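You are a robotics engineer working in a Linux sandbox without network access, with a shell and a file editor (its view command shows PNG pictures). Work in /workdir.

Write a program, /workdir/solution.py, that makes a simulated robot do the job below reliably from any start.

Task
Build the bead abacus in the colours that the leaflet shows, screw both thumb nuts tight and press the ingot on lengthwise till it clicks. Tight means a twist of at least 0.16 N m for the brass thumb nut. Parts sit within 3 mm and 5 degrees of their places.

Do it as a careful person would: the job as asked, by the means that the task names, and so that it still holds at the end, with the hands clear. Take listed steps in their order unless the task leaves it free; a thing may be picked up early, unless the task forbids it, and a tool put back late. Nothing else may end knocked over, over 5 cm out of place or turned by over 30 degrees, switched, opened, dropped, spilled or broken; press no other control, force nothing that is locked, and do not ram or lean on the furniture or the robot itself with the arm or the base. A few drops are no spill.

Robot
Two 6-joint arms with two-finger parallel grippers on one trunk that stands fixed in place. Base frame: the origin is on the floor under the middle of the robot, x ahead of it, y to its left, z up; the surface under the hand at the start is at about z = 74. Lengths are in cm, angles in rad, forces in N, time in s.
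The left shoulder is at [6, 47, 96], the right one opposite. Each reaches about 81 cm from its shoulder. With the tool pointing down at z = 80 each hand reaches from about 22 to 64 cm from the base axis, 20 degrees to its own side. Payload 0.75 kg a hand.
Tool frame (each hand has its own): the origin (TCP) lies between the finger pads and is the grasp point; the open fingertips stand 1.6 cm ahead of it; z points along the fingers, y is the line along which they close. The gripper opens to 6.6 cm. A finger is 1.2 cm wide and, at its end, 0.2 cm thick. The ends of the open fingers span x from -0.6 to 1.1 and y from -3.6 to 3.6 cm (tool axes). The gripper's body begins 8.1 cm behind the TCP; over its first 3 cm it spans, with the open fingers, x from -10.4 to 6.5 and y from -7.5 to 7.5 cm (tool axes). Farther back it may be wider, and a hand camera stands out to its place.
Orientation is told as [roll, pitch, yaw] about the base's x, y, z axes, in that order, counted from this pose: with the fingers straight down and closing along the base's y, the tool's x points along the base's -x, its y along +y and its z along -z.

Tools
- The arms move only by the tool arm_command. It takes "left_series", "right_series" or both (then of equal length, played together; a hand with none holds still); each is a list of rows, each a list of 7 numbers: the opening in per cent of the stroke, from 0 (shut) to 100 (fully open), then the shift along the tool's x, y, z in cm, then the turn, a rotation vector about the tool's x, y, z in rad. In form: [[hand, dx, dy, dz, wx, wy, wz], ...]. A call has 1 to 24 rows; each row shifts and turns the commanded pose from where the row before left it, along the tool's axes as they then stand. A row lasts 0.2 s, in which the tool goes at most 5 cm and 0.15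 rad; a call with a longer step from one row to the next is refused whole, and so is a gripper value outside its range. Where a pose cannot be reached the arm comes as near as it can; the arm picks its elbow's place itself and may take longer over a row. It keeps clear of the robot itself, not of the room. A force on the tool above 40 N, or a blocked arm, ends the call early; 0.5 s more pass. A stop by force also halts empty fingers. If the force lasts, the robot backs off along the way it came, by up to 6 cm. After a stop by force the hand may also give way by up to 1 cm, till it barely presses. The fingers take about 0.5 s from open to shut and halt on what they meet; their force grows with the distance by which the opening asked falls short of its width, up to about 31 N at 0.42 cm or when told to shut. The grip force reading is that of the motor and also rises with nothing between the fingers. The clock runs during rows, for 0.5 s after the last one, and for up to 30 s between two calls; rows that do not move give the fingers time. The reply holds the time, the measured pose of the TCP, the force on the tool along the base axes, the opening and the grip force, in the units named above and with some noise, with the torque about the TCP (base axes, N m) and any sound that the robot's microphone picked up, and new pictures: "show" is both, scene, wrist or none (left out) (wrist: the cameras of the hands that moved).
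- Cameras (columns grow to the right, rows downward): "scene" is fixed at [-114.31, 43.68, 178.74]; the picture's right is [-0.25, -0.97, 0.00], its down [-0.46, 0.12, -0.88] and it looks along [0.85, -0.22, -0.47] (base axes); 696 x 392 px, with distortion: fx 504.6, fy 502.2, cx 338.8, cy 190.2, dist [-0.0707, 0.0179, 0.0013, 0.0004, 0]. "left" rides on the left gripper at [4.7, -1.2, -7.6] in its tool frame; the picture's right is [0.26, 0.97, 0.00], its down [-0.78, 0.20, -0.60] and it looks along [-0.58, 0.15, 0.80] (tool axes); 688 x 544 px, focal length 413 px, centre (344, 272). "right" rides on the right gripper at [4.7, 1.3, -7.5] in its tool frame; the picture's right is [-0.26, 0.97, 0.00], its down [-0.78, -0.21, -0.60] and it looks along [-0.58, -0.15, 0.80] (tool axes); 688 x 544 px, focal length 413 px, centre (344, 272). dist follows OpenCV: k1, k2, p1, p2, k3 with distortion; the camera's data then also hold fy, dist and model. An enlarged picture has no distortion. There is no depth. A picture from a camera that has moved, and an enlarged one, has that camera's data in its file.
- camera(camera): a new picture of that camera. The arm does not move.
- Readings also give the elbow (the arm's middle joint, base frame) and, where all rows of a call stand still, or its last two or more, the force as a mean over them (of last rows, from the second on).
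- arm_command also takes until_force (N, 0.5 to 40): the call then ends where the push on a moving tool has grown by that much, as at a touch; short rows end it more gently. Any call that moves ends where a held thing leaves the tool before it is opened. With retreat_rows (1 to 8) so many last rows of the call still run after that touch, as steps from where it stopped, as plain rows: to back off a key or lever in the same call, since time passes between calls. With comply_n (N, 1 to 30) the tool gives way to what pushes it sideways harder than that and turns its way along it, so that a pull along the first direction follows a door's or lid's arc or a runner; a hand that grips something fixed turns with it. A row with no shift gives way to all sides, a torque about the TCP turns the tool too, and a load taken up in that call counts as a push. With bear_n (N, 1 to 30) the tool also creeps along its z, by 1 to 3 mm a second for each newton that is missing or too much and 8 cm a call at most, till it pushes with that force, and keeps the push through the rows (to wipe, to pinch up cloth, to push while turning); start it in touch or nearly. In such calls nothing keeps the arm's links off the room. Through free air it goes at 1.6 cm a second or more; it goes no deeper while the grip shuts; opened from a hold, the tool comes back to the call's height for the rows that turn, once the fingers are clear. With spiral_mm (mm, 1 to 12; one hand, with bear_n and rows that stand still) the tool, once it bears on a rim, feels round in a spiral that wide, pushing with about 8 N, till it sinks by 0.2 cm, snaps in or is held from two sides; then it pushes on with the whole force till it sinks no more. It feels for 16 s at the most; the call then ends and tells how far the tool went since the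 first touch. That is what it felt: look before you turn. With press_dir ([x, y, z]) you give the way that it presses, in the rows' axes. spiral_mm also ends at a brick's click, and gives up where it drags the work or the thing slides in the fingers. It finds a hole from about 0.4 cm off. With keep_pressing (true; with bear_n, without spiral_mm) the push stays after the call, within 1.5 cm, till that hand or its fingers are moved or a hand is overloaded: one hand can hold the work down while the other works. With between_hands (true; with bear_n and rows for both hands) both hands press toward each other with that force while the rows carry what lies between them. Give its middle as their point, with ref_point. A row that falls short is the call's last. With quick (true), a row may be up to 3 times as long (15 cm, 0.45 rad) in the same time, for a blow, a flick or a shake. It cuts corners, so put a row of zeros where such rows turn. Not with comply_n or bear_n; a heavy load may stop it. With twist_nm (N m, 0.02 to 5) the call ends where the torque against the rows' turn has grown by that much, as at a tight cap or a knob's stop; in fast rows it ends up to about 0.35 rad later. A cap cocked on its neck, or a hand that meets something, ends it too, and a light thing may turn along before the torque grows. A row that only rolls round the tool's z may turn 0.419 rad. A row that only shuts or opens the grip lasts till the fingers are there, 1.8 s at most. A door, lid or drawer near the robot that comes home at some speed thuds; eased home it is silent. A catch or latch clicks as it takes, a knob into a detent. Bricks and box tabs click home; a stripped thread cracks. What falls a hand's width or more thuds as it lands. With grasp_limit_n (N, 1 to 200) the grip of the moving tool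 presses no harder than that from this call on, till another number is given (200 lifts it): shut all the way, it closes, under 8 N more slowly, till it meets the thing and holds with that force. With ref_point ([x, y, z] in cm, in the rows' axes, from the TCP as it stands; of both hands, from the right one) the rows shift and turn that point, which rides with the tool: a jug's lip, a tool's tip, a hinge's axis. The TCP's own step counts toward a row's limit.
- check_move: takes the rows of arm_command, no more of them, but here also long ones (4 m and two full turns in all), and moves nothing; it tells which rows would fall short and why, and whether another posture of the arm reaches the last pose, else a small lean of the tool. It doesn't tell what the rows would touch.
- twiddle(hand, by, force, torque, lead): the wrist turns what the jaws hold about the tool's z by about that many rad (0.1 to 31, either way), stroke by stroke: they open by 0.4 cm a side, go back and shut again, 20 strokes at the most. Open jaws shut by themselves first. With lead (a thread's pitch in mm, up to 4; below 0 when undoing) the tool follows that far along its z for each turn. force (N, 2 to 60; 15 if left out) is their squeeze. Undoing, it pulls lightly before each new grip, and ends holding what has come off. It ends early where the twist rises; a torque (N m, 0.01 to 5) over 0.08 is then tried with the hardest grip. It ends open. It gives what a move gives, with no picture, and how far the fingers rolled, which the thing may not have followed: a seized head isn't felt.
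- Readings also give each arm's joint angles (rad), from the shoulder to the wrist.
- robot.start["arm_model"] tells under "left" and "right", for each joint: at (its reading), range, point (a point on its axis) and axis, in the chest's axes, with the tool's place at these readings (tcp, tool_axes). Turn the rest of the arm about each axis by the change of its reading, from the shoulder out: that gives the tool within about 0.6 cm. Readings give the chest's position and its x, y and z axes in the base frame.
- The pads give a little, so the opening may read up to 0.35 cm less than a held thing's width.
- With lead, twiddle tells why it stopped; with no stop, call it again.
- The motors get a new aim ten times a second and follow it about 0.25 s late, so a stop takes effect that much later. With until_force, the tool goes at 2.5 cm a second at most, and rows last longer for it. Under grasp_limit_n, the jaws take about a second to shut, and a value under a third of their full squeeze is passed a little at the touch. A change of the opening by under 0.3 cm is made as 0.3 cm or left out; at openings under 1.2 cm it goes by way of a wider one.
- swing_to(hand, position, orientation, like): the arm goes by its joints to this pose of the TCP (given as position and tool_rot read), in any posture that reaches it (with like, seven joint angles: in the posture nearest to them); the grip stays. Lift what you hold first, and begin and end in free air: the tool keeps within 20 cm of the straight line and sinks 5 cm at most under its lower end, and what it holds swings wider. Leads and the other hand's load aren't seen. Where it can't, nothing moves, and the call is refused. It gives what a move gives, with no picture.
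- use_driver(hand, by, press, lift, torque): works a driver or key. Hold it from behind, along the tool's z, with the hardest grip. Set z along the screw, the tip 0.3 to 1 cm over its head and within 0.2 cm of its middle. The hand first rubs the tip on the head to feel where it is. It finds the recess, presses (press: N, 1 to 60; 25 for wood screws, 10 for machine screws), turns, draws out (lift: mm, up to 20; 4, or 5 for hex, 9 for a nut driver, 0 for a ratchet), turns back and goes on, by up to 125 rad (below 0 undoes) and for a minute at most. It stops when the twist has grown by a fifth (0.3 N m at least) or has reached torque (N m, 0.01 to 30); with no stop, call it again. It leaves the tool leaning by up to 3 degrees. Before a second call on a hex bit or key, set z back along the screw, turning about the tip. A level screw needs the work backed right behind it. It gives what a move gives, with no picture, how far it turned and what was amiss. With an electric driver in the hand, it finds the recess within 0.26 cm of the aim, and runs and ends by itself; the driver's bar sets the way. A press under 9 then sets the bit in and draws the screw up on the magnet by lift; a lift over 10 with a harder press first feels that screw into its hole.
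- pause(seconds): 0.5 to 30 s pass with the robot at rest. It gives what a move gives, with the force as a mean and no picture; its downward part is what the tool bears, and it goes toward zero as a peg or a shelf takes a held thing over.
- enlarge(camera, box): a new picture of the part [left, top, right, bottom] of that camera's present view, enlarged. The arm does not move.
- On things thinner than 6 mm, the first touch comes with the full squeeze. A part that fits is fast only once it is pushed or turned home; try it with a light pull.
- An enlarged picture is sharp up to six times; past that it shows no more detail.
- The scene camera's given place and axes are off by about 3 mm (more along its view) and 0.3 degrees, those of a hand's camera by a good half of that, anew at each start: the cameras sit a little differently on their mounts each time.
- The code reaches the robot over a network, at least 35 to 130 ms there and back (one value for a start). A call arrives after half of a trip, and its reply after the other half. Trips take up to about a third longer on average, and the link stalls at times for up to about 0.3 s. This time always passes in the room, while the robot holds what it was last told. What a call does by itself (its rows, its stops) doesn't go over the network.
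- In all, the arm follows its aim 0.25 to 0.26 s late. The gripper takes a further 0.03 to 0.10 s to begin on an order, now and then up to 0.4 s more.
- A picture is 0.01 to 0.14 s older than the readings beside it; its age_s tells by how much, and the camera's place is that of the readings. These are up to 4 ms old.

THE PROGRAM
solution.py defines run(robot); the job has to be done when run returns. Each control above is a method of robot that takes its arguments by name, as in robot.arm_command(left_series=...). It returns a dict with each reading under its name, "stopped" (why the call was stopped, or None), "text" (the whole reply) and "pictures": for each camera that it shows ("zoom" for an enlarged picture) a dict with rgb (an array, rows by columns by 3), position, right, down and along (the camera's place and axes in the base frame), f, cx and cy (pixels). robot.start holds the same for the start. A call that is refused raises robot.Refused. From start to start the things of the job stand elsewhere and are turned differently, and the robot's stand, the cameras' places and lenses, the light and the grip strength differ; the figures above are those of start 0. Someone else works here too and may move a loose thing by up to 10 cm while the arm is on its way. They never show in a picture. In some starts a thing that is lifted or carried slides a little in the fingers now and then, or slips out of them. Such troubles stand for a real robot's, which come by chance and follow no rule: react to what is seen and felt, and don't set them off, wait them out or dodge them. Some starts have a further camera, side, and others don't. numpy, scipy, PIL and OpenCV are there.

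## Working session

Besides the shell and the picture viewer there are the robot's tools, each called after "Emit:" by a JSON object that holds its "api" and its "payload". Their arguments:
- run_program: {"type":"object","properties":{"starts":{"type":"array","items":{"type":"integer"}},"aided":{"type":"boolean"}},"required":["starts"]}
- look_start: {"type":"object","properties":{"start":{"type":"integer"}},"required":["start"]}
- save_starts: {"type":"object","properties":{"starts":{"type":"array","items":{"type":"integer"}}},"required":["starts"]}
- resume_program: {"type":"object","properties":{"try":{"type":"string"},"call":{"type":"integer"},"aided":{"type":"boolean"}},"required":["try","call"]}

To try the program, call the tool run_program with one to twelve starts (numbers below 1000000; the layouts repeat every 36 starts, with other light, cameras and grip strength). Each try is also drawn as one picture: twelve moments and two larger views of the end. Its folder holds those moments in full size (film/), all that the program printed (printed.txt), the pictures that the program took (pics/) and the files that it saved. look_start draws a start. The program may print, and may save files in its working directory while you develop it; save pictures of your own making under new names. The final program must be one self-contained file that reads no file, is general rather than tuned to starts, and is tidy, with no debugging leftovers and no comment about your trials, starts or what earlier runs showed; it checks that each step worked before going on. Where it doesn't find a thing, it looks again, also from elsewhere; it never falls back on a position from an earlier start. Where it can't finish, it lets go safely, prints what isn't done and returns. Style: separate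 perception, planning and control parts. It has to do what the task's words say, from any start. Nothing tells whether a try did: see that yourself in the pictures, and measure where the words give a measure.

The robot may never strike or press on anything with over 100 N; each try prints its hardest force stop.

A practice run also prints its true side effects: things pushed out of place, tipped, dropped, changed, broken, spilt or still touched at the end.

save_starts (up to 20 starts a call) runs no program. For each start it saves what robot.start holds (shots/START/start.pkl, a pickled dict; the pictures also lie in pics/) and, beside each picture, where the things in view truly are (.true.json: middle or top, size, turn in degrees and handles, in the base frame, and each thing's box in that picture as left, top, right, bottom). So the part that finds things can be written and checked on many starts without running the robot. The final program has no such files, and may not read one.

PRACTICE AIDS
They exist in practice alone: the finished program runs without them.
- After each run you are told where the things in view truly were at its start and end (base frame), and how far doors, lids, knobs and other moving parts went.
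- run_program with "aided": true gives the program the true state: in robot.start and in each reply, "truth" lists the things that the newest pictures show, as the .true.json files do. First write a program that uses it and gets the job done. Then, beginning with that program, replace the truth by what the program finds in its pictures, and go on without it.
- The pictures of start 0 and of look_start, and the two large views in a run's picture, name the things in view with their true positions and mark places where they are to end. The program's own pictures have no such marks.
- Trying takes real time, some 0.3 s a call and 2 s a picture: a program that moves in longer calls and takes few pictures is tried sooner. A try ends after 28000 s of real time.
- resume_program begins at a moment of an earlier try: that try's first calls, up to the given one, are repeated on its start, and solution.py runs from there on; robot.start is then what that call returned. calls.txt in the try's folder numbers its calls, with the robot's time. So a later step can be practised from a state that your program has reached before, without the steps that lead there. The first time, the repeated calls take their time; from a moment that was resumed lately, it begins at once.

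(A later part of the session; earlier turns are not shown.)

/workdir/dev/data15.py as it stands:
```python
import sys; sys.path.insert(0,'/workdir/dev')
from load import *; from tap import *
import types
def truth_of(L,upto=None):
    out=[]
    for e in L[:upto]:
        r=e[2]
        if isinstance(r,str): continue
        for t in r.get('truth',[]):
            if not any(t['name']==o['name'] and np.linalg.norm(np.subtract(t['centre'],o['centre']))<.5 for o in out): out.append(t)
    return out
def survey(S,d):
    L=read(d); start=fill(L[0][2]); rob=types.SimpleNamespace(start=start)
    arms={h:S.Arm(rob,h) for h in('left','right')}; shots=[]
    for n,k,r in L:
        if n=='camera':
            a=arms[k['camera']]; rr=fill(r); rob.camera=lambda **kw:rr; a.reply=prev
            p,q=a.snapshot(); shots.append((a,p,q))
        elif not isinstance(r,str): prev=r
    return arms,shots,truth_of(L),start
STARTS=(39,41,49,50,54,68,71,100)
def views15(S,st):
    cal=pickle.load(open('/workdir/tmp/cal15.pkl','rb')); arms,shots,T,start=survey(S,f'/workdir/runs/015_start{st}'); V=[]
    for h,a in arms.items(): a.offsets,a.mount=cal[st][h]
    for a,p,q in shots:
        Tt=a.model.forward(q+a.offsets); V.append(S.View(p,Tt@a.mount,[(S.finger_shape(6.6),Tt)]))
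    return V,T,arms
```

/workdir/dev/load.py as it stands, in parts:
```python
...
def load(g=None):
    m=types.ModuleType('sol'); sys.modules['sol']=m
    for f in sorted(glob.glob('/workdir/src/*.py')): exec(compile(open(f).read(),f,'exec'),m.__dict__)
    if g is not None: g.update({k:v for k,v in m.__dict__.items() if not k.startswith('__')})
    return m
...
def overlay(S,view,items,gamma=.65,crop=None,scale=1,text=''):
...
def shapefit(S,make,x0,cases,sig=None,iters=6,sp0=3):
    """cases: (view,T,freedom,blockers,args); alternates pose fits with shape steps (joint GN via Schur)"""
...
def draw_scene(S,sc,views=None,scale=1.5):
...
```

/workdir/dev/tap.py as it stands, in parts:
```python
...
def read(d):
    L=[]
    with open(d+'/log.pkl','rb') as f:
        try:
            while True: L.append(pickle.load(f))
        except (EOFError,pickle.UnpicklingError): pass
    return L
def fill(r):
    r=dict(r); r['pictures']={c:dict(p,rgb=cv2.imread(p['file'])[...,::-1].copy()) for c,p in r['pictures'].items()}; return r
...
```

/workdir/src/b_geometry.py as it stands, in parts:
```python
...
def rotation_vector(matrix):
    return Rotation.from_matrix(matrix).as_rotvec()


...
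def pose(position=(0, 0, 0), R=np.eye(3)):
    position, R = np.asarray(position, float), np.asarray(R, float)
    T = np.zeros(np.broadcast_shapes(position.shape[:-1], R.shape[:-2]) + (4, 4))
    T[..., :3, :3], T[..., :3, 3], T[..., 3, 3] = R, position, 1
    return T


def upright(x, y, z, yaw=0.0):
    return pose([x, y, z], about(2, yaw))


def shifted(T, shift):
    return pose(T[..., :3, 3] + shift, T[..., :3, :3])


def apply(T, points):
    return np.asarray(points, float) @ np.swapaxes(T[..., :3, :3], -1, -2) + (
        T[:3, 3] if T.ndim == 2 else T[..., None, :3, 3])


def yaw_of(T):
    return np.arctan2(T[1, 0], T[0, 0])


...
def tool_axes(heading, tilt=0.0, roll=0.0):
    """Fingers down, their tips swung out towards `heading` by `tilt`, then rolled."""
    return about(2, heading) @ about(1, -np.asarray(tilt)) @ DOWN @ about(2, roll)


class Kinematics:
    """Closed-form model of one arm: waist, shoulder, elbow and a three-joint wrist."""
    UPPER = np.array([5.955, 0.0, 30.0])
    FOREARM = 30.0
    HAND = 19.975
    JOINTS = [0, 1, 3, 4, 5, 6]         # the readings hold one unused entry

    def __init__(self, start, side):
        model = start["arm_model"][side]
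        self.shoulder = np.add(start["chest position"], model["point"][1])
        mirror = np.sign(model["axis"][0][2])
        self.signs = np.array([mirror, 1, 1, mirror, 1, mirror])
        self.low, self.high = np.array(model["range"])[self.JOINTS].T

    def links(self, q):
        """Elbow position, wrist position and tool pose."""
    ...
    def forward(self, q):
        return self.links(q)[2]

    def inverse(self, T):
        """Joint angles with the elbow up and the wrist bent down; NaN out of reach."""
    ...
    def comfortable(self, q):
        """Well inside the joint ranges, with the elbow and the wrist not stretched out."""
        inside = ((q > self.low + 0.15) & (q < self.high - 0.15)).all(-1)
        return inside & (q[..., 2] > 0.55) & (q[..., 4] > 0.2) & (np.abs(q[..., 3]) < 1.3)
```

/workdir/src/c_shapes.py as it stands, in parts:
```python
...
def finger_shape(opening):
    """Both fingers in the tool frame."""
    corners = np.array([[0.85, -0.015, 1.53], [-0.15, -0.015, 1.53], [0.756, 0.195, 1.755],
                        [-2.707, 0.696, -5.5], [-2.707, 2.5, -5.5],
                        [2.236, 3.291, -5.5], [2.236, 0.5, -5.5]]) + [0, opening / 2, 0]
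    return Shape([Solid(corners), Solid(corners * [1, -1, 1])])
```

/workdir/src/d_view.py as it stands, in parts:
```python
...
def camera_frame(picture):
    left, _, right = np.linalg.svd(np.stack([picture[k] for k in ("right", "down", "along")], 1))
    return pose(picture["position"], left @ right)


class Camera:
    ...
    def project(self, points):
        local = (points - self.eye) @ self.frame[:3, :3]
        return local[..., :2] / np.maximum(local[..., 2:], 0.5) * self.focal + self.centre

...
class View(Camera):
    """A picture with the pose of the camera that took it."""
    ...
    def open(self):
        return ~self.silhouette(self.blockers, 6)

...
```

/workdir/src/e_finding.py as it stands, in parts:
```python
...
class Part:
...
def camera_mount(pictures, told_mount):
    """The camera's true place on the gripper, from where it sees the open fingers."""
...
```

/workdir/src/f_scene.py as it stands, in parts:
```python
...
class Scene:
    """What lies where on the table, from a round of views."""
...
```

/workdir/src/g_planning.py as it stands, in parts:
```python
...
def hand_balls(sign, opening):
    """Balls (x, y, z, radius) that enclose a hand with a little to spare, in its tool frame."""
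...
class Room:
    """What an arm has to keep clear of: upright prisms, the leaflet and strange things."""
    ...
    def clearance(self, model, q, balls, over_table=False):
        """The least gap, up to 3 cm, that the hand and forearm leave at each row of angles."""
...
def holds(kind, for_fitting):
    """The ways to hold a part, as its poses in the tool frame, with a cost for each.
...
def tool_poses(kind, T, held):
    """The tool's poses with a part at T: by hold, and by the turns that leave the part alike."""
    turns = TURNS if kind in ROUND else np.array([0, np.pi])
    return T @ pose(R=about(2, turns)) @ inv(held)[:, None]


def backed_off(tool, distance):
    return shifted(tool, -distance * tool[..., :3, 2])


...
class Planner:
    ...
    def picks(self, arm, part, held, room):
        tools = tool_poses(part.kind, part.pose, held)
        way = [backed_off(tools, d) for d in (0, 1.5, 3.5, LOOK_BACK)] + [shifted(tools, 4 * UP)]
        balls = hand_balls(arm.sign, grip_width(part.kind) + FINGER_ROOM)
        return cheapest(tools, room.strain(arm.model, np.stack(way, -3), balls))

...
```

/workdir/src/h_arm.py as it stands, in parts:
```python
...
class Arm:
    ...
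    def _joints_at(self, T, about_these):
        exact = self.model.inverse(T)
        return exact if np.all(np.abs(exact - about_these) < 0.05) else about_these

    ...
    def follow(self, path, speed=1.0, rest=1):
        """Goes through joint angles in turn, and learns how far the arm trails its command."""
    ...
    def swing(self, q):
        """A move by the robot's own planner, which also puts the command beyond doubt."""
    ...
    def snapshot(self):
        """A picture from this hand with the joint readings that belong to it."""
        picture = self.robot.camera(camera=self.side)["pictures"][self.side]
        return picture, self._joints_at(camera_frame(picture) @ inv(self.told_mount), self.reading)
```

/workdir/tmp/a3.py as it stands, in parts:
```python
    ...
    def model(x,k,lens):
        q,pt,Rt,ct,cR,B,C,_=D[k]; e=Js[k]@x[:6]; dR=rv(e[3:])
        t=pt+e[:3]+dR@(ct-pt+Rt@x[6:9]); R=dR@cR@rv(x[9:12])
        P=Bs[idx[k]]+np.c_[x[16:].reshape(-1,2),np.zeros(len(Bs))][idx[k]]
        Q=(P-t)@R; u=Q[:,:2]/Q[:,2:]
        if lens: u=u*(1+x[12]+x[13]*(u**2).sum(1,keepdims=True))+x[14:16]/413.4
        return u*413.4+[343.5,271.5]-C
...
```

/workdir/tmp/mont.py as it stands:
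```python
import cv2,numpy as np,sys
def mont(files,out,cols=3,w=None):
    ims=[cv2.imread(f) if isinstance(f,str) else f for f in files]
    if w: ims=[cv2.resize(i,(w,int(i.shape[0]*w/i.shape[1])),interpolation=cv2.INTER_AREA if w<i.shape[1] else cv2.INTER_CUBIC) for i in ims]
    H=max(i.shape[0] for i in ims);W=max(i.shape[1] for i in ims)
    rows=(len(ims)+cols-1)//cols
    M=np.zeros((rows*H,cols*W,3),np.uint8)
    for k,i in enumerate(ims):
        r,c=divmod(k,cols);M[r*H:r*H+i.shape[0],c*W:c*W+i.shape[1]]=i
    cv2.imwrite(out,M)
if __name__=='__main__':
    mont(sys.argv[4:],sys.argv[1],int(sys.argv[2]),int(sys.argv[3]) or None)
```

```bash
cd /workdir && cat > dev/data11.py <<'E'
import sys; sys.path.insert(0,'/workdir/dev')
from load import *
import types
DQ={'left':np.radians([1.38,1.17,-1.4,-4.07,0.97,0.39]),'right':np.radians([0.75,0.39,-0.49,-2.23,0.09,2.74])}
def closeups(S,runs=('010','011','013','014')):
    start=pickle.load(open('/workdir/shots/23/start.pkl','rb')); arms={h:S.Arm(types.SimpleNamespace(start=start),h) for h in DQ}; out=[]
    for d in runs:
        L=pickle.load(open(f'/workdir/runs/{d}_start23/log.pkl','rb')); last=None
        for i,e in enumerate(L):
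            if 'left_position' in e[2]: last=e[2]
            if e[0]!='camera' or last is None: continue
            h=e[1]['camera']; p=dict(e[2]['pictures'][h],rgb=cv2.imread(f'/workdir/runs/{d}_start23/im{i:04d}_{h}.png')[...,::-1].copy()); a=arms[h]; a.reply=last
            q=a._joints_at(S.camera_frame(p)@S.inv(a.told_mount),a.reading)
            out.append(types.SimpleNamespace(run=d,i=i,h=h,tag=e[4],pic=p,tool=a.model.forward(q+DQ[h]),width=a.width,truth=e[2]['truth'],arm=a))
    for h,a in arms.items():
        ps=[start['pictures'][h]]+[c.pic for c in out if c.h==h and c.width>6.55]
        a.mount=S.camera_mount(ps,a.told_mount)
    return out
E
cat > tmp/w1.py <<'E'
import sys; sys.path.insert(0,'/workdir/dev')
from data11 import *; S=load(globals())
C=closeups(S); ims=[]
for h in DQ:
    a=[c.arm for c in C if c.h==h][0]; D=inv(a.told_mount)@a.mount; print(h,D[:3,3],np.degrees(rotation_vector(D[:3,:3])))
for c in C:
    if c.run=='011' and c.i in (9,17,25,29,48,56,107,110,147,151,175,177):
        v=View(c.pic,c.tool@c.arm.mount); ims.append(overlay(S,v,[(finger_shape(c.width),c.tool)],text=f'{c.i} {c.tag}'))
mont(ims,'tmp/m.png',4,500)
E
python3 tmp/w1.py
```

```text
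left [-0.14  0.   -0.3 ] [-0.05 -0.02  0.05]
right [-0.06  0.18  0.29] [ 0.01 -0.12  0.13]
```

View /workdir/tmp/m.png

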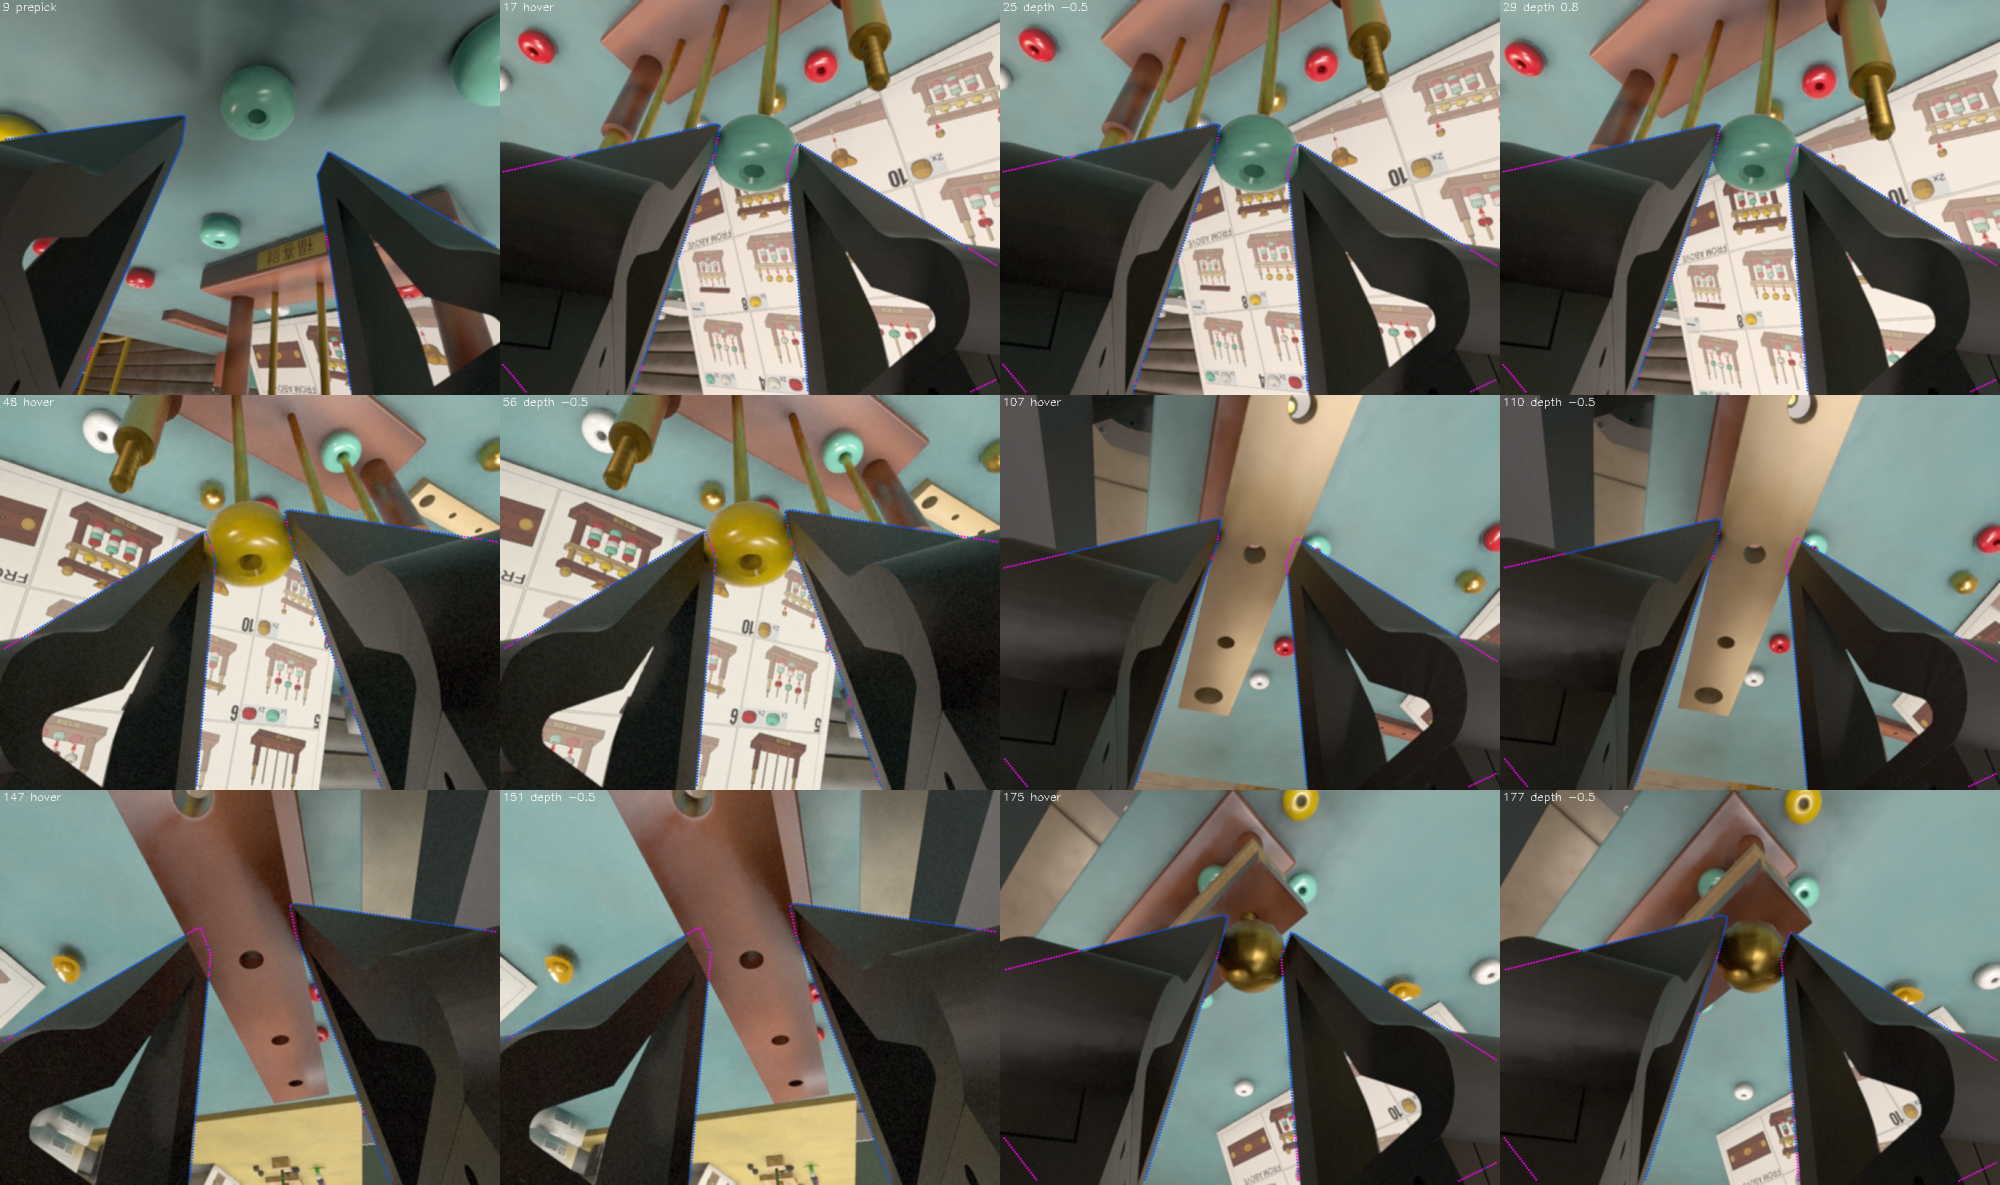

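```bash
cd /workdir && sed -n 1,75p runs/013_start23/out.txt | cut -c1-200; echo; cat runs/014_start23/out.txt | cut -c1-200
```

```text
roll 2.70 t 204.2 lag 0.009 M [0.2, -0.07, 0.07] F [ 0.91 -2.33  4.93] w 2.21 []
   s0 nut [29.5, 9.9, 92.3] 92.0 0 in tool [-0.29 -0.01  0.82] [([29.7, 1.6, 82.7], -89.0, 0)] tool [29.75  9.75 93.13] [-0.   -0.01 -1.  ]
roll -5.40 t 209.5 lag -0.005 M [-0.01, 0.0, -0.06] F [-1.61  2.15  0.56] w 3.93 []
fine (2, array([-0.03, -0.04, -0.17]))
roll 1.80 t 215.8 lag 0.004 M [-0.01, 0.09, 0.06] F [ 0.44 -1.34  0.06] w 2.24 []
roll 1.80 t 218.6 lag 0.008 M [0.04, 0.05, 0.08] F [ 0.18 -0.93  0.04] w 2.24 []
roll 1.80 t 221.4 lag 0.005 M [-0.02, 0.11, 0.07] F [ 1.15 -0.14 -0.11] w 2.24 []
   s1 nut [29.6, 9.9, 92.4] 142.0 1 in tool [ 0.06 -0.02  1.15] [([29.8, 1.7, 82.8], -89.0, 1)] tool [29.53  9.9  93.54] [ 0.01  0.   -1.  ]
roll -5.40 t 226.6 lag -0.003 M [0.0, -0.01, -0.05] F [ 0.41 -0.24 -1.79] w 3.96 []
fine (3, array([-0.  ,  0.03,  0.23]))
roll 1.80 t 233.9 lag 0.007 M [0.25, 0.06, 0.08] F [ 0.85 -0.99  2.87] w 2.28 []
roll 1.80 t 236.6 lag 0.007 M [0.03, 0.05, 0.06] F [-0.28  0.5   2.01] w 2.28 []
roll 1.80 t 239.4 lag 0.002 M [0.21, 0.05, 0.09] F [ 0.46 -0.65  0.96] w 2.28 []
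   s2 nut [29.6, 10.2, 92.1] -168.0 0 in tool [-0.13  0.    0.74] [([29.9, 1.9, 82.7], -88.0, 0)] tool [29.72 10.14 92.84] [-0.01 -0.01 -1.  ]
roll -5.40 t 244.6 lag -0.004 M [-0.04, -0.02, -0.05] F [-0.16  1.12  0.56] w 3.99 []
fine (4, array([ 0.04,  0.05, -0.07]))
roll 1.80 t 252.9 lag 0.001 M [0.05, 0.0, 0.09] F [ 1.59 -2.2   0.25] w 2.28 []
roll 1.80 t 255.7 lag 0.004 M [0.07, 0.12, 0.05] F [ 1.31 -1.77 -0.02] w 2.28 []
roll 1.80 t 258.4 lag 0.003 M [0.0, 0.02, 0.1] F [ 0.91 -0.89 -0.23] w 2.28 []
   s3 nut [29.5, 10.2, 92.0] -114.0 0 in tool [-0.1  -0.05  1.11] [([29.8, 1.9, 82.7], -88.0, 0)] tool [29.55 10.11 93.11] [-0.   -0.01 -1.  ]
roll -5.40 t 263.6 lag -0.012 M [-0.04, -0.09, -0.07] F [ 1.95 -2.02 -1.33] w 3.96 []
fine (2, array([-0.  , -0.03, -0.14]))
roll 1.80 t 270.0 lag 0.011 M [-0.03, -0.03, 0.12] F [0.02 0.6  0.45] w 2.21 []
roll 1.80 t 272.8 lag 0.004 M [0.02, -0.16, 0.11] F [ 0.65 -2.02  2.14] w 2.21 []
roll 1.80 t 275.5 lag 0.006 M [0.04, 0.14, 0.08] F [0.6  0.28 4.3 ] w 2.21 []
   s4 nut [29.5, 10.4, 91.9] -62.0 0 in tool [-0.01 -0.02  1.07] [([30.2, 2.1, 82.7], -85.0, 0)] tool [29.5  10.37 92.97] [-0.    0.01 -1.  ]
roll -5.40 t 280.7 lag -0.005 M [-0.02, -0.08, -0.09] F [-1.41  2.4   0.15] w 3.99 []
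fine (1, array([ 0.02, -0.05, -0.06]))
roll 1.80 t 286.1 lag -0.000 M [0.22, -0.08, 0.11] F [ 1.41 -2.27  1.61] w 2.18 []
roll 1.80 t 288.9 lag 0.001 M [-0.14, -0.32, 0.09] F [-2.16  2.02 -0.04] w 2.18 []
roll 1.80 t 291.6 lag 0.002 M [0.06, -0.19, 0.07] F [-0.52  1.96  0.58] w 2.18 []
   s5 nut [29.6, 10.7, 91.8] -10.0 0 in tool [ 0.05 -0.01  1.  ] [([30.2, 2.4, 82.7], -86.0, 0)] tool [29.55 10.7  92.8 ] [-0.    0.03 -1.  ]
roll -5.40 t 296.9 lag -0.008 M [0.05, 0.03, -0.07] F [-0.04  0.34  0.01] w 3.99 []
fine (5, array([ 0.09, -0.2 , -0.06]))
roll 1.80 t 307.2 lag -0.000 M [0.01, -0.11, 0.08] F [-0.28  0.36  0.04] w 2.18 []
roll 1.80 t 309.9 lag 0.001 M [-0.15, -0.26, 0.08] F [-2.55  2.7   0.25] w 2.18 []
roll 1.80 t 312.7 lag 0.008 M [0.06, 0.02, 0.12] F [-0.35  3.58  2.61] w 2.18 []
   s6 nut [29.9, 11.2, 91.8] 37.0 0 in tool [0.26 0.01 0.95] [([30.0, 3.0, 82.7], -89.0, 0)] tool [29.7  11.3  92.76] [-0.01  0.05 -1.  ]
roll -5.40 t 317.9 lag -0.012 M [-0.04, -0.08, -0.07] F [-1.84  3.49 -0.7 ] w 3.99 []
fine (5, array([ 0.1 , -0.32, -0.04]))
roll 1.80 t 328.1 lag 0.005 M [-0.22, -0.02, 0.1] F [ 1.23 -2.32  0.09] w 2.21 []
roll 1.80 t 331.7 lag 0.009 M [-0.11, -0.07, 0.29] F [ 1.49 -3.48  0.25] w 2.21 []
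roll 1.80 t 335.5 lag 0.000 M [-0.02, 0.0, 0.02] F [ 0.72 -1.44  0.85] w 0.0 ['stopped in row 11 (left hand): the held thing left the tool; the commanded pose is now the measured one']
   s7 nut [31.8, 11.0, 91.8] 171.0 2 in tool [ 2.04 -0.16  1.04] [([25.2, 6.1, 82.7], -141.0, 2)] tool [30.01 11.96 92.87] [-0.01  0.01 -1.  ]
roll 0.03 t 336.7 lag 0.010 M [0.03, 0.08, 0.07] F [-0.99  0.64  1.13] w 0.0 []
roll 0.03 t 337.9 lag 0.014 M [-0.02, 0.09, 0.09] F [-1.23  0.83  1.08] w 0.0 []
roll 0.03 t 339.1 lag 0.002 M [-0.05, -0.02, 0.1] F [-2.13  2.19  0.25] w 0.0 []
roll 0.03 t 340.2 lag 0.006 M [-0.04, 0.01, 0.12] F [-1.45  1.33  0.33] w 0.0 []
roll 0.03 t 341.4 lag 0.014 M [0.04, 0.06, 0.07] F [-0.73  1.09  0.75] w 0.0 []
roll 0.03 t 342.5 lag 0.004 M [0.03, -0.04, 0.04] F [-0.48  0.67  1.02] w 0.0 []
   end nut [31.8, 11.0, 91.8] 171.0 2 in tool [ 1.99 -0.52  1.07] [([25.2, 6.0, 82.7], -141.0, 2)] tool [30.   11.97 92.89] [-0.01  0.01 -1.  ]
roll -0.05 t 343.8 lag -0.012 M [0.07, 0.02, -0.08] F [-0.18 -0.08  0.97] w 0.0 []
roll -0.05 t 345.0 lag -0.004 M [0.05, 0.07, -0.03] F [ 0.45 -1.28  1.21] w 0.0 []
   open nut [31.4, 11.5, 91.7] 170.0 1 in tool [ 1.32 -0.67  1.17] [([25.0, 6.4, 82.6], -142.0, 1)] tool [29.95 11.78 92.87] [-0.    0.01 -1.  ]
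(1, array([-0.01, -0.01, -0.03]))
w 2.48
{'name': 'lucky ingot', 'centre': [52.5, 11.8, 83.0], 'size': [4.0, 2.7, 2.4], 'yaw': 66.0, 'tilt': 1, 'foot_top_z': [81.8, 84.2]}
{'name': 'lucky ingot', 'centre': [25.1, 6.6, 93.9], 'size': [4.0, 2.7, 2.4], 'yaw': 38.0, 'tilt': 0, 'foot_top_z': [92.7, 95.2]}
in hand [ 0.14 -0.08  1.16]
-0.5 [ 0.3  1.2 -2.5] [] [25.0, 6.5, 93.4] 38.0 0 [24.99  6.33 94.54]
0.1 [ 0.25 -0.52  1.91] [] [24.8, 6.4, 92.3] 37.0 1 [24.78  6.28 93.38]
0.5 [-3.03  4.87 -0.43] [] [25.1, 6.3, 92.3] 38.0 1 [25.08  6.15 93.36]
0 [-3.29  4.65  1.65] [] [25.1, 6.2, 92.3] 39.0 1 [25.09  6.11 93.36] [([25.1, 6.4, 82.6], 1)]
1 [-1.26  1.92  2.32] [] [25.2, 6.1, 92.1] 39.0 1 [25.2   5.93 93.19] [([25.2, 6.3, 82.7], 1)]
2 [-1.55  2.8   5.14] [] [25.3, 6.0, 91.9] 39.0 1 [25.26  5.89 93.06] [([25.2, 6.2, 82.7], 1)]
3 [-1.61  2.63  8.96] [] [25.4, 5.9, 91.9] 39.0 1 [25.34  5.78 93.05] [([25.3, 6.2, 82.7], 2)]
4 [-0.97  2.07 11.02] [] [25.5, 5.8, 91.9] 39.0 2 [25.45  5.67 93.04] [([25.3, 6.1, 82.7], 2)]
5 [-0.15  1.34 15.83] [] [25.6, 5.7, 91.9] 39.0 2 [25.52  5.6  92.98] [([25.4, 6.0, 82.8], 3)]
6 [-0.89  1.62 17.67] [] [25.6, 5.7, 91.9] 39.0 3 [25.55  5.57 92.99] [([25.4, 6.0, 82.8], 3)]
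7 [-0.33  2.25 20.49] [] [25.7, 5.6, 91.9] 39.0 3 [25.63  5.46 93.04] [([25.4, 6.0, 82.8], 3)]
8 [-0.43  2.35 23.75] [] [25.7, 5.5, 92.0] 39.0 3 [25.7   5.36 93.06] [([25.5, 5.9, 82.8], 4)]
9 [-0.41  2.69 27.07] [] [25.8, 5.4, 92.0] 39.0 3 [25.74  5.26 93.06] [([25.5, 5.8, 82.8], 4)]
{'name': 'lucky ingot', 'centre': [24.8, 6.4, 91.8], 'size': [4.0, 2.7, 2.4], 'yaw': 42.0, 'tilt': 1, 'foot_top_z': [90.6, 93.1]}

(2, array([-0.04, -0.15, -0.19]))
w 2.48
in hand [-0.01  0.    1.21]
-0.5 [ 1.2 -4.7 -0.3] [] [29.8, 1.5, 92.9] 90.0 1 [29.78  1.59 94.15] [([29.8, 1.6, 82.7], -89.0, 0), ([29.9, 1.6, 89.9], 92.0, 0)]
0.1 [0.87 0.38 1.87] [] [29.8, 1.5, 92.5] 90.0 1 [29.79  1.57 93.74] [([29.8, 1.6, 82.7], -89.0, 0), ([29.9, 1.6, 89.9], 92.0, 0)]
0.5 [ 0.12 -0.4   2.17] [] [29.8, 1.6, 92.1] 90.0 1 [29.77  1.64 93.35] [([29.8, 1.6, 82.7], -89.0, 0), ([29.9, 1.6, 89.9], 92.0, 0)]
0 [ 0.87 -2.09  9.31] [] [29.8, 1.6, 91.9] 90.0 1 [29.8   1.59 93.15] [([29.8, 1.6, 82.7], -89.0, 0), ([29.9, 1.6, 89.9], 92.0, 0)]
1 [-0.08  0.   14.3 ] [] [29.8, 1.6, 91.9] 90.0 1 [29.81  1.58 93.13] [([29.8, 1.6, 82.7], -89.0, 0), ([29.9, 1.6, 89.9], 92.0, 0)]
2 [-0.83  1.11 17.  ] [] [29.8, 1.6, 91.9] 90.0 1 [29.81  1.58 93.12] [([29.8, 1.6, 82.7], -89.0, 0), ([29.9, 1.6, 89.9], 92.0, 0)]
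3 [-1.81  3.38 20.52] ['heard: snap'] [29.8, 1.6, 91.8] 90.0 0 [29.84  1.62 93.01] [([29.8, 1.6, 82.7], -89.0, 0), ([29.9, 1.6, 89.9], 92.0, 0)]
4 [-3.01  6.03 25.87] [] [29.8, 1.6, 91.8] 90.0 0 [29.85  1.6  93.  ] [([29.8, 1.6, 82.7], -89.0, 0), ([29.9, 1.6, 89.9], 92.0, 0)]
5 [-4.08  8.75 31.57] [] [29.9, 1.6, 91.8] 90.0 0 [29.9   1.59 92.99] [([29.8, 1.6, 82.7], -89.0, 0), ([29.9, 1.6, 89.9], 92.0, 0)]
pull [-2.27  5.61 -7.69] [] [29.8, 1.8, 93.1] 91.0 2 [29.81  1.78 94.25] [([29.6, 2.0, 83.9], -88.0, 2), ([29.8, 1.8, 91.1], 92.0, 2)]
```

```bash
cd /workdir && cat > tmp/w2.py <<'E'
import sys; sys.path.insert(0,'/workdir/dev')
from data15 import *; S=load(globals())
np.set_printoptions(precision=4)
SURVEY=[(29,16,106,-8,-19,6),(33,38,108,19,-25,34),(55,30,113,106,-40,15),(51,45,104,-75,-25,25),(37,39,111,-105,-27,1),(24,36,108,-72,-22,0),(33,14,106,-25,20,0),(30,45,104,-30,0,0)]
D={}
def lever(m,q):
    e,w,T=m.links(q); d=(w-m.shoulder)[:2]; d/=norm(d); r=lambda p:(p-m.shoulder)[:2]@d
    return r(e),r(w),r(T[:3,3])
for st in STARTS:
    rob=Tap(None,f'runs/015_start{st}',log=False); arms=[Arm(rob,h) for h in('left','right')]
    Q=lambda a,x,y,z,h,t,r:a.model.inverse(pose([x,a.sign*y,z],tool_axes(rad(a.sign*h),rad(t),rad(a.sign*r))))
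    for a in arms: a.swing(Q(a,30,45,104,-30,0,0))
    for a in arms:
        rows=[]; errs=[]
        for i,p in enumerate(SURVEY):
            q0=a.q; q=Q(a,*p); a.follow([q],rest=2 if i<7 else 1)
            rows.append((a.q,a.command-a.reading,np.sign(q-q0),lever(a.model,a.q))); errs.append(a.pose[:3,3]-a.model.forward(q)[:3,3])
            if i<7: a.snapshot()
        D[st,a.side]=rows; errs=np.array(errs); print(st,a.side,'z',errs[:,2].round(1),'xy',norm(errs[:,:2],axis=1).round(1))
R=[r for rows in D.values() for r in rows]; G=np.repeat(np.arange(len(D)),8)
q,lag,way,lev=(np.array(c) for c in zip(*R)); re,rw,rt=lev.T/50
for j,F in ((0,[]),(1,[re,rw,rt-rw]),(2,[rw-re,rt-rw]),(3,[]),(4,[rt-rw]),(5,[])):
    A=np.c_[tuple([way[:,j],np.ones(len(q))]+F)]; x=np.linalg.lstsq(A,lag[:,j],rcond=None)[0]; res=lag[:,j]-A@x
    print(j,x,'res',res.std().round(4),'within',np.std(res-np.array([res[G==g].mean() for g in G])).round(4), 'play by arm',np.array([np.mean((res*way[:,j])[G==g])+x[0] for g in range(len(D))]).round(3))
E
python3 tmp/w2.py
```

```text
39 left z [-0.4  0.4 -0.6 -0.   0.5  0.2 -0.7  0.2] xy [0.3 0.3 0.2 0.1 0.  0.2 0.3 0.2]
39 right z [ 0.   0.2 -0.7 -0.2  0.5  0.2 -0.5  0.4] xy [0.3 0.1 0.3 0.2 0.1 0.2 0.1 0.3]
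41 left z [-0.1  0.4 -0.7  0.   0.3  0.2 -0.9  0.4] xy [0.  0.1 0.2 0.  0.1 0.1 0.  0.1]
41 right z [ 0.   0.2 -0.6 -0.1  0.4  0.  -0.6  0.4] xy [0.1 0.2 0.2 0.  0.3 0.1 0.  0.1]
49 left z [-0.1  0.4 -0.4 -0.4  0.4  0.2 -0.5  0.4] xy [0.2 0.2 0.4 0.2 0.2 0.1 0.1 0.1]
49 right z [ 0.   0.  -0.4 -0.2  0.3  0.2 -0.7  0.3] xy [0.2 0.4 0.3 0.1 0.1 0.1 0.1 0.2]
50 left z [-0.   0.3 -0.6 -0.1  0.4  0.2 -0.8  0.3] xy [0.1 0.1 0.1 0.1 0.2 0.1 0.1 0.3]
50 right z [-0.1  0.4 -0.8 -0.2  0.5  0.2 -0.8  0.5] xy [0.1 0.  0.1 0.1 0.1 0.1 0.  0.1]
54 left z [ 0.   0.2 -0.6 -0.1  0.4  0.2 -0.8  0.5] xy [0.2 0.2 0.3 0.1 0.3 0.1 0.2 0.2]
54 right z [ 0.1  0.2 -0.6 -0.   0.4  0.  -0.5  0.5] xy [0.3 0.2 0.2 0.  0.2 0.1 0.  0.2]
68 left z [ 0.   0.4 -0.6 -0.4  0.5  0.1 -0.6  0.3] xy [0.2 0.1 0.1 0.  0.1 0.1 0.2 0.2]
68 right z [-0.1  0.3 -0.7  0.   0.3  0.1 -0.6  0.4] xy [0.1 0.3 0.3 0.  0.2 0.1 0.2 0. ]
71 left z [ 0.1  0.4 -0.7 -0.1  0.4  0.1 -0.9  0.4] xy [0.1 0.1 0.  0.1 0.1 0.1 0.1 0.2]
71 right z [-0.   0.3 -0.6 -0.1  0.3  0.1 -1.   0.4] xy [0.1 0.2 0.1 0.1 0.2 0.2 0.2 0.1]
100 left z [ 0.1  0.3 -0.8 -0.1  0.3  0.2 -0.8  0.4] xy [0.1 0.3 0.2 0.2 0.2 0.  0.1 0. ]
100 right z [-0.1  0.3 -0.6 -0.2  0.4  0.2 -0.7  0.3] xy [0.1 0.1 0.  0.2 0.  0.  0.  0.1]
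0 [0.006  0.0003] res 0.0025 within 0.0023 play by arm [0.006 0.006 0.005 0.006 0.006 0.007 0.007 0.006 0.006 0.006 0.006 0.006 0.008 0.005 0.004 0.007]
1 [ 0.0117  0.2121  0.3261 -0.3672 -0.0195] res 0.0028 within 0.0026 play by arm [0.013 0.012 0.011 0.012 0.011 0.012 0.011 0.012 0.011 0.011 0.012 0.012 0.011 0.011 0.011 0.014]
2 [ 0.0084 -0.0123  0.0034 -0.0057] res 0.0045 within 0.0042 play by arm [0.011 0.008 0.009 0.008 0.006 0.006 0.009 0.01  0.008 0.008 0.007 0.008 0.008 0.009 0.008 0.011]
3 [ 0.0041 -0.0016] res 0.003 within 0.003 play by arm [0.004 0.004 0.004 0.003 0.004 0.004 0.004 0.006 0.004 0.004 0.004 0.003 0.004 0.004 0.004 0.005]
4 [ 0.0013  0.0003 -0.0091] res 0.0034 within 0.0032 play by arm [ 0.005  0.002  0.002  0.001  0.003  0.001  0.001  0.001  0.001  0.001  0.001  0.001 -0.001  0.002 -0.001  0.   ]
5 [0.0062 0.0003] res 0.0036 within 0.0033 play by arm [0.007 0.005 0.007 0.006 0.005 0.009 0.006 0.005 0.005 0.007 0.007 0.008 0.008 0.003 0.005 0.007]
```

```bash
cd /workdir && cat >> tmp/w2.py <<'E'
print('---')
start=pickle.load(open('/workdir/shots/23/start.pkl','rb'))
extra=[]
for d,h in product(('010_start23','011_start23','007_start4','007_start23'),('left','right')):
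    a=Arm(types.SimpleNamespace(start=start),h); qp=None
    for n,k,r,qc,*_ in pickle.load(open(f'runs/{d}/log.pkl','rb')):
        if n=='twiddle': break
        if n!='arm_command' or h+'_series' not in k or h not in qc: continue
        a.reply=r; qq=a.reading
        if abs(qc[h]-qq).max()>.08: continue
        if qp is not None and abs(a.push)<4: extra.append((qq,qc[h]-qq,np.sign(qq-qp)*(abs(qq-qp)>.01),lever(a.model,qq)))
        qp=qq
q,lag,way,lev=(np.array(c) for c in zip(*(R+extra))); re,rw,rt=lev.T/50
for j,F in ((0,[]),(1,[re,rw-re,rt-rw]),(1,[rw,rt-rw]),(1,[(rw+rt)/2]),(1,[rw*0+1,(rw+rt)/2]),(2,[rw-re,rt-rw]),(2,[(rw+rt)/2-re]),(3,[]),(4,[rt-rw]),(5,[])):
    m=way[:,j]!=0; A=np.c_[tuple([way[:,j]]+F)][m]; x=np.linalg.lstsq(A,lag[m,j],rcond=None)[0]; res=lag[m,j]-A@x
    print(j,m.sum(),x,'res',res.std().round(4),res[:128].mean().round(4),res[128:].mean().round(4))
E
python3 tmp/w2.py | sed -n '/---/,$p'
```

```text
---
0 205 [0.0055] res 0.0044 0.0004 0.0036
1 240 [ 0.0119 -0.0368 -0.0128 -0.0079] res 0.0047 0.0001 0.0
1 240 [ 0.0103 -0.0199 -0.0188] res 0.0053 0.0017 -0.001
1 240 [ 0.0101 -0.0202] res 0.0053 0.0022 -0.0015
1 240 [ 0.0117  0.0125 -0.0349] res 0.0047 0.0002 -0.0002
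2 299 [ 0.007  -0.0124  0.0157] res 0.0106 -0.0017 0.0012
2 299 [ 0.0064 -0.0108] res 0.0107 -0.0033 0.0022
3 267 [0.0026] res 0.0122 -0.0009 -0.0098
4 337 [-0.0004 -0.0645] res 0.0125 -0.0012 -0.003
5 293 [0.0048] res 0.0084 0.0007 0.0032
```

```bash
cd /workdir && cat >> tmp/w2.py <<'E'
print('+++')
for j,F in ((0,[]),(1,[re,rw-re,rt-rw]),(2,[rw-re,rt-rw]),(2,[re*0+1,re,rw-re,rt-rw]),(3,[]),(4,[rt-rw]),(5,[])):
    m=way[:,j]!=0; A=np.c_[tuple([way[:,j]]+F)][m]; x=least_squares(lambda x:A@x-lag[m,j],np.zeros(A.shape[1]),loss='cauchy',f_scale=.003).x; res=lag[m,j]-A@x
    print(j,m.sum(),x,'mad',(1.48*np.median(abs(res))).round(4),np.median(res[:128]).round(4),np.median(res[128:]).round(4))
E
python3 tmp/w2.py | sed -n '/+++/,$p'
```

```text
+++
0 205 [0.0056] mad 0.003 0.0004 0.0018
1 240 [ 0.0113 -0.0335 -0.0133 -0.0062] mad 0.0036 -0.0002 0.0004
2 299 [ 0.0072 -0.0161 -0.0087] mad 0.0048 -0.0001 0.0009
2 299 [ 0.0073 -0.0067 -0.0018 -0.0042 -0.0051] mad 0.0048 -0.0006 0.0011
3 267 [0.0028] mad 0.0042 -0.0009 -0.0024
4 337 [ 0.0009 -0.0178] mad 0.0041 0.0001 -0.0013
5 293 [0.0055] mad 0.0045 0.0005 0.0023
```

```bash
cd /workdir && cat > tmp/w3.py <<'E'
import sys,time; sys.path.insert(0,'/workdir/dev')
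from data15 import *; S=load(globals())
SC=pickle.load(open('tmp/sc15.pkl','rb')); st=49
start=fill(read(f'runs/015_start{st}')[0][2]); arms=[Arm(types.SimpleNamespace(start=start),h) for h in('left','right')]
sc=Scene.__new__(Scene); sc.__dict__.update(SC[st]); sc.foot=Part('foot',sc.foot); sc.parts=[Part(*p) for p in sc.parts]
V,T,_=views15(S,st); cv2.imwrite('tmp/m.png',draw_scene(S,sc,V[:6]+V[7:13],2))
P=Planner(arms,sc); b=[p for p in sc.parts if p.kind=='beam'][0]; print(b.xy,np.degrees(yaw_of(b.pose)),sc.leaflet[:2,3],np.degrees(yaw_of(sc.leaflet)))
held,cost=holds('beam',False); room=Room(sc,b)
tools=tool_poses('beam',b.pose,held); q=arms[0].model.inverse(tools); print('ik',arms[0].model.comfortable(q).sum(),'picks',(P.picks(arms[0],b,held,room)[1]<np.inf).sum())
way=[backed_off(tools, d) for d in (0, 1.5, 3.5, LOOK_BACK)] + [shifted(tools, 4 * UP)]
for w in way:
    q=arms[0].model.inverse(w); ok=arms[0].model.comfortable(q); print(ok.sum(),room.clearance(arms[0].model,q[ok],hand_balls(1,4.)).round(1))
E
python3 tmp/w3.py
```

```text
[63.05 24.41] 65.08241727197496 [69.3  -0.65] -91.95
ik 0 picks 0
0 []
0 []
10 [3. 3. 3. 3. 3. 3. 3. 3. 3. 3.]
28 [ 3.   3.   2.3 -0.5  3.   3.   3.   3.   1.5  3.   3.   3.   3.   3.   3.   3.   3.   3.   3.   3.   3.   3.   1.2  3.   3.   3.   0.2  3. ]
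9 [3. 3. 3. 3. 3. 3. 3. 3. 3.]
```

View /workdir/tmp/m.png

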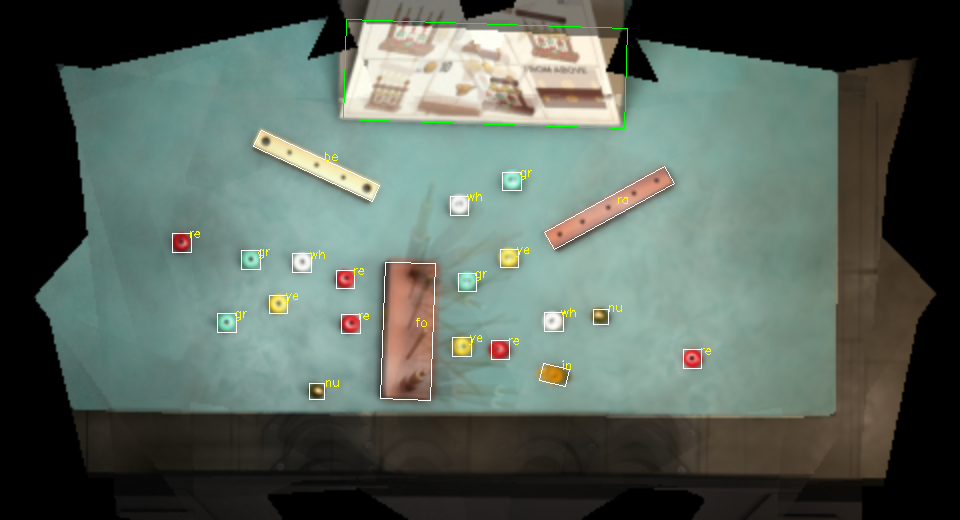

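```bash
cd /workdir && cat >> tmp/w3.py <<'E'
m=arms[0].model; print(m.low,m.high,arms[1].model.low,arms[1].model.high); q=m.inverse(tools).reshape(-1,6); q=q[np.isfinite(q).all(1)]; print(q[np.argsort(q[:,1])][:12])
E
python3 tmp/w3.py | tail -14
```

```text
9 [3. 3. 3. 3. 3. 3. 3. 3. 3.]
[-3.05 -1.82  0.03 -3.05 -1.83 -3.05] [3.05 1.22 3.11 3.05 2.2  3.05] [-3.05 -1.82  0.03 -3.05 -1.83 -3.05] [3.05 1.22 3.11 3.05 2.2  3.05]
[[ 0.44  1.13  0.82 -0.67  1.09 -1.59]
 [ 0.44  1.13  0.82 -0.67  1.09  1.55]
 [ 0.48  1.13  0.87 -0.82  1.08  1.69]
 [ 0.5   1.14  0.81 -0.66  1.13 -1.54]
 [ 0.5   1.14  0.81 -0.66  1.13  1.6 ]
 [ 0.41  1.14  0.75 -0.51  1.13  1.42]
 [ 0.47  1.14  0.75 -0.52  1.16  1.48]
 [ 0.54  1.15  0.85 -0.81  1.13  1.72]
 [ 0.45  1.15  0.72 -0.45  1.18 -1.71]
 [ 0.39  1.15  0.71 -0.45  1.15 -1.77]
 [ 0.34  1.16  0.72  0.51  1.2  -1.53]
 [ 0.3   1.16  0.77  0.66  1.18 -1.63]]
```

```bash
cd /workdir && python3 - <<'E'
import re
s=open('src/b_geometry.py').read()
s=s.replace("""        inside = ((q > self.low + 0.15) & (q < self.high - 0.15)).all(-1)
""","""        inside = ((q > self.low + self.MARGIN) & (q < self.high - self.MARGIN)).all(-1)
""").replace("""    JOINTS = [0, 1, 3, 4, 5, 6]         # the readings hold one unused entry
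""","""    JOINTS = [0, 1, 3, 4, 5, 6]         # the readings hold one unused entry
    MARGIN = np.array([0.15, 0.05, 0.15, 0.15, 0.15, 0.15])
""")
open('src/b_geometry.py','w').write(s)
E
cat > tmp/w4.py <<'E'
import sys; sys.path.insert(0,'/workdir/dev')
from data11 import *; S=load(globals())
C=closeups(S); ims=[]
def T_of(t,h): return upright(*t['centre'][:2],t['centre'][2]-h/2,rad(t['yaw']))
def near(c,name):
    l=[t for t in c.truth if name in t['name']]; return min(l,key=lambda t:norm(t['centre']-c.tool[:3,3])) if l else None
cases={k:[] for k in('bead','nut','ingot','foot')}
for c in C:
    v=View(c.pic,c.tool@c.arm.mount,[(finger_shape(c.width),c.tool)]); held=[]
    for name,h in (('bead',1.6),('nut',2.2),('ingot',2.4),('beam',1.2),('rail',1.4)):
        t=near(c,name)
        if t is None: continue
        d=norm(t['centre']-c.tool[:3,3])
        if d<2.5: held.append((SHAPES.get(name,SHAPES['red']),T_of(t,h)))
        if d<6 and name in cases and t['tilt']<3 and len(cases[name])<24 and (c.run!='013' or c.i%3==0 or c.tag=='prepick'):
            cases[name].append((v,T_of(t,h),np.array([.3,.3,.1,.02,.02,.02]),[],()))
    t=near(c,'foot')
    if t and t['tilt']==0 and t['centre'][2]==82.7 and ((c.run=='011' and c.i<50 and c.i>10) or (c.run=='010' and c.tag in('hover','depth -0.5','after','prepick') and c.i<77)) and norm(t['centre'][:2]-c.tool[:2,3])<8:
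        cases['foot'].append((v,T_of(t,17.4),np.array([.4,.4,.15,.005,.005,.02]),held,()))
import inspect
for name,make in (('bead',bead_shape),('nut',nut_shape),('ingot',ingot_shape),('foot',foot_shape)):
    ps=inspect.signature(make).parameters; print(name,len(cases[name]),list(ps))
    x,Ts=shapefit(S,make,[p.default for p in ps.values()],cases[name],sig=[.1]*len(ps),iters=6,sp0=8)
    d=np.array([T[:3,3]-c[1][:3,3] for T,c in zip(Ts,cases[name])]); print(' vs truth',d.mean(0),d.std(0))
    for k in np.linspace(0,len(Ts)-1,4).astype(int):
        v=cases[name][k][0]; T=Ts[k]
        ims.append(overlay(S,v,[(make(*x),T,cases[name][k][3])],crop=(v.project(apply(T,[0,0,1.])),100) if name!='foot' else ((344,200),250),scale=2.25 if name!='foot' else .9))
mont(ims,'tmp/m.png',4)
E
python3 tmp/w4.py
```

```text
bead 20 ['R', 'a', 'b', 'zb', 'zc', 'hole']
shape [1.391, 0.85, 1.243, 0.179, 0.446, 0.348] sd [0.007, 0.1, 0.012, 0.015, 0.014, 0.003] support 0.97
 vs truth [ 0.06 -0.12  0.02] [0.09 0.1  0.08]
nut 9 ['R', 'h', 'r1', 'z1', 'r2', 'z2']
shape [1.166, 1.21, 0.851, 1.68, 0.508, 2.061] sd [0.01, 0.034, 0.05, 0.067, 0.07, 0.076] support 0.79
 vs truth [ 0.02 -0.12  0.02] [0.23 0.19 0.04]
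ingot 16 ['A', 'B', 'z0', 'dz', 'r0', 'r1', 'h']
shape [1.957, 1.307, 1.612, 0.565, 0.928, 1.05, 1.1] sd [0.018, 0.011, 0.071, 0.018, 0.052, 0.1, 0.1] support 0.97
 vs truth [-0.11 -0.08  0.  ] [0.04 0.07 0.04]
foot 7 ['r', 'tip', 'cone', 'rs', 'rp', 'rw']
shape [0.29, 0.16, 0.269, 0.295, 0.646, 1.053] sd [0.002, 0.016, 0.043, 0.003, 0.003, 0.005] support 0.88
 vs truth [ 0.   -0.05 -0.14] [0.06 0.02 0.11]
```

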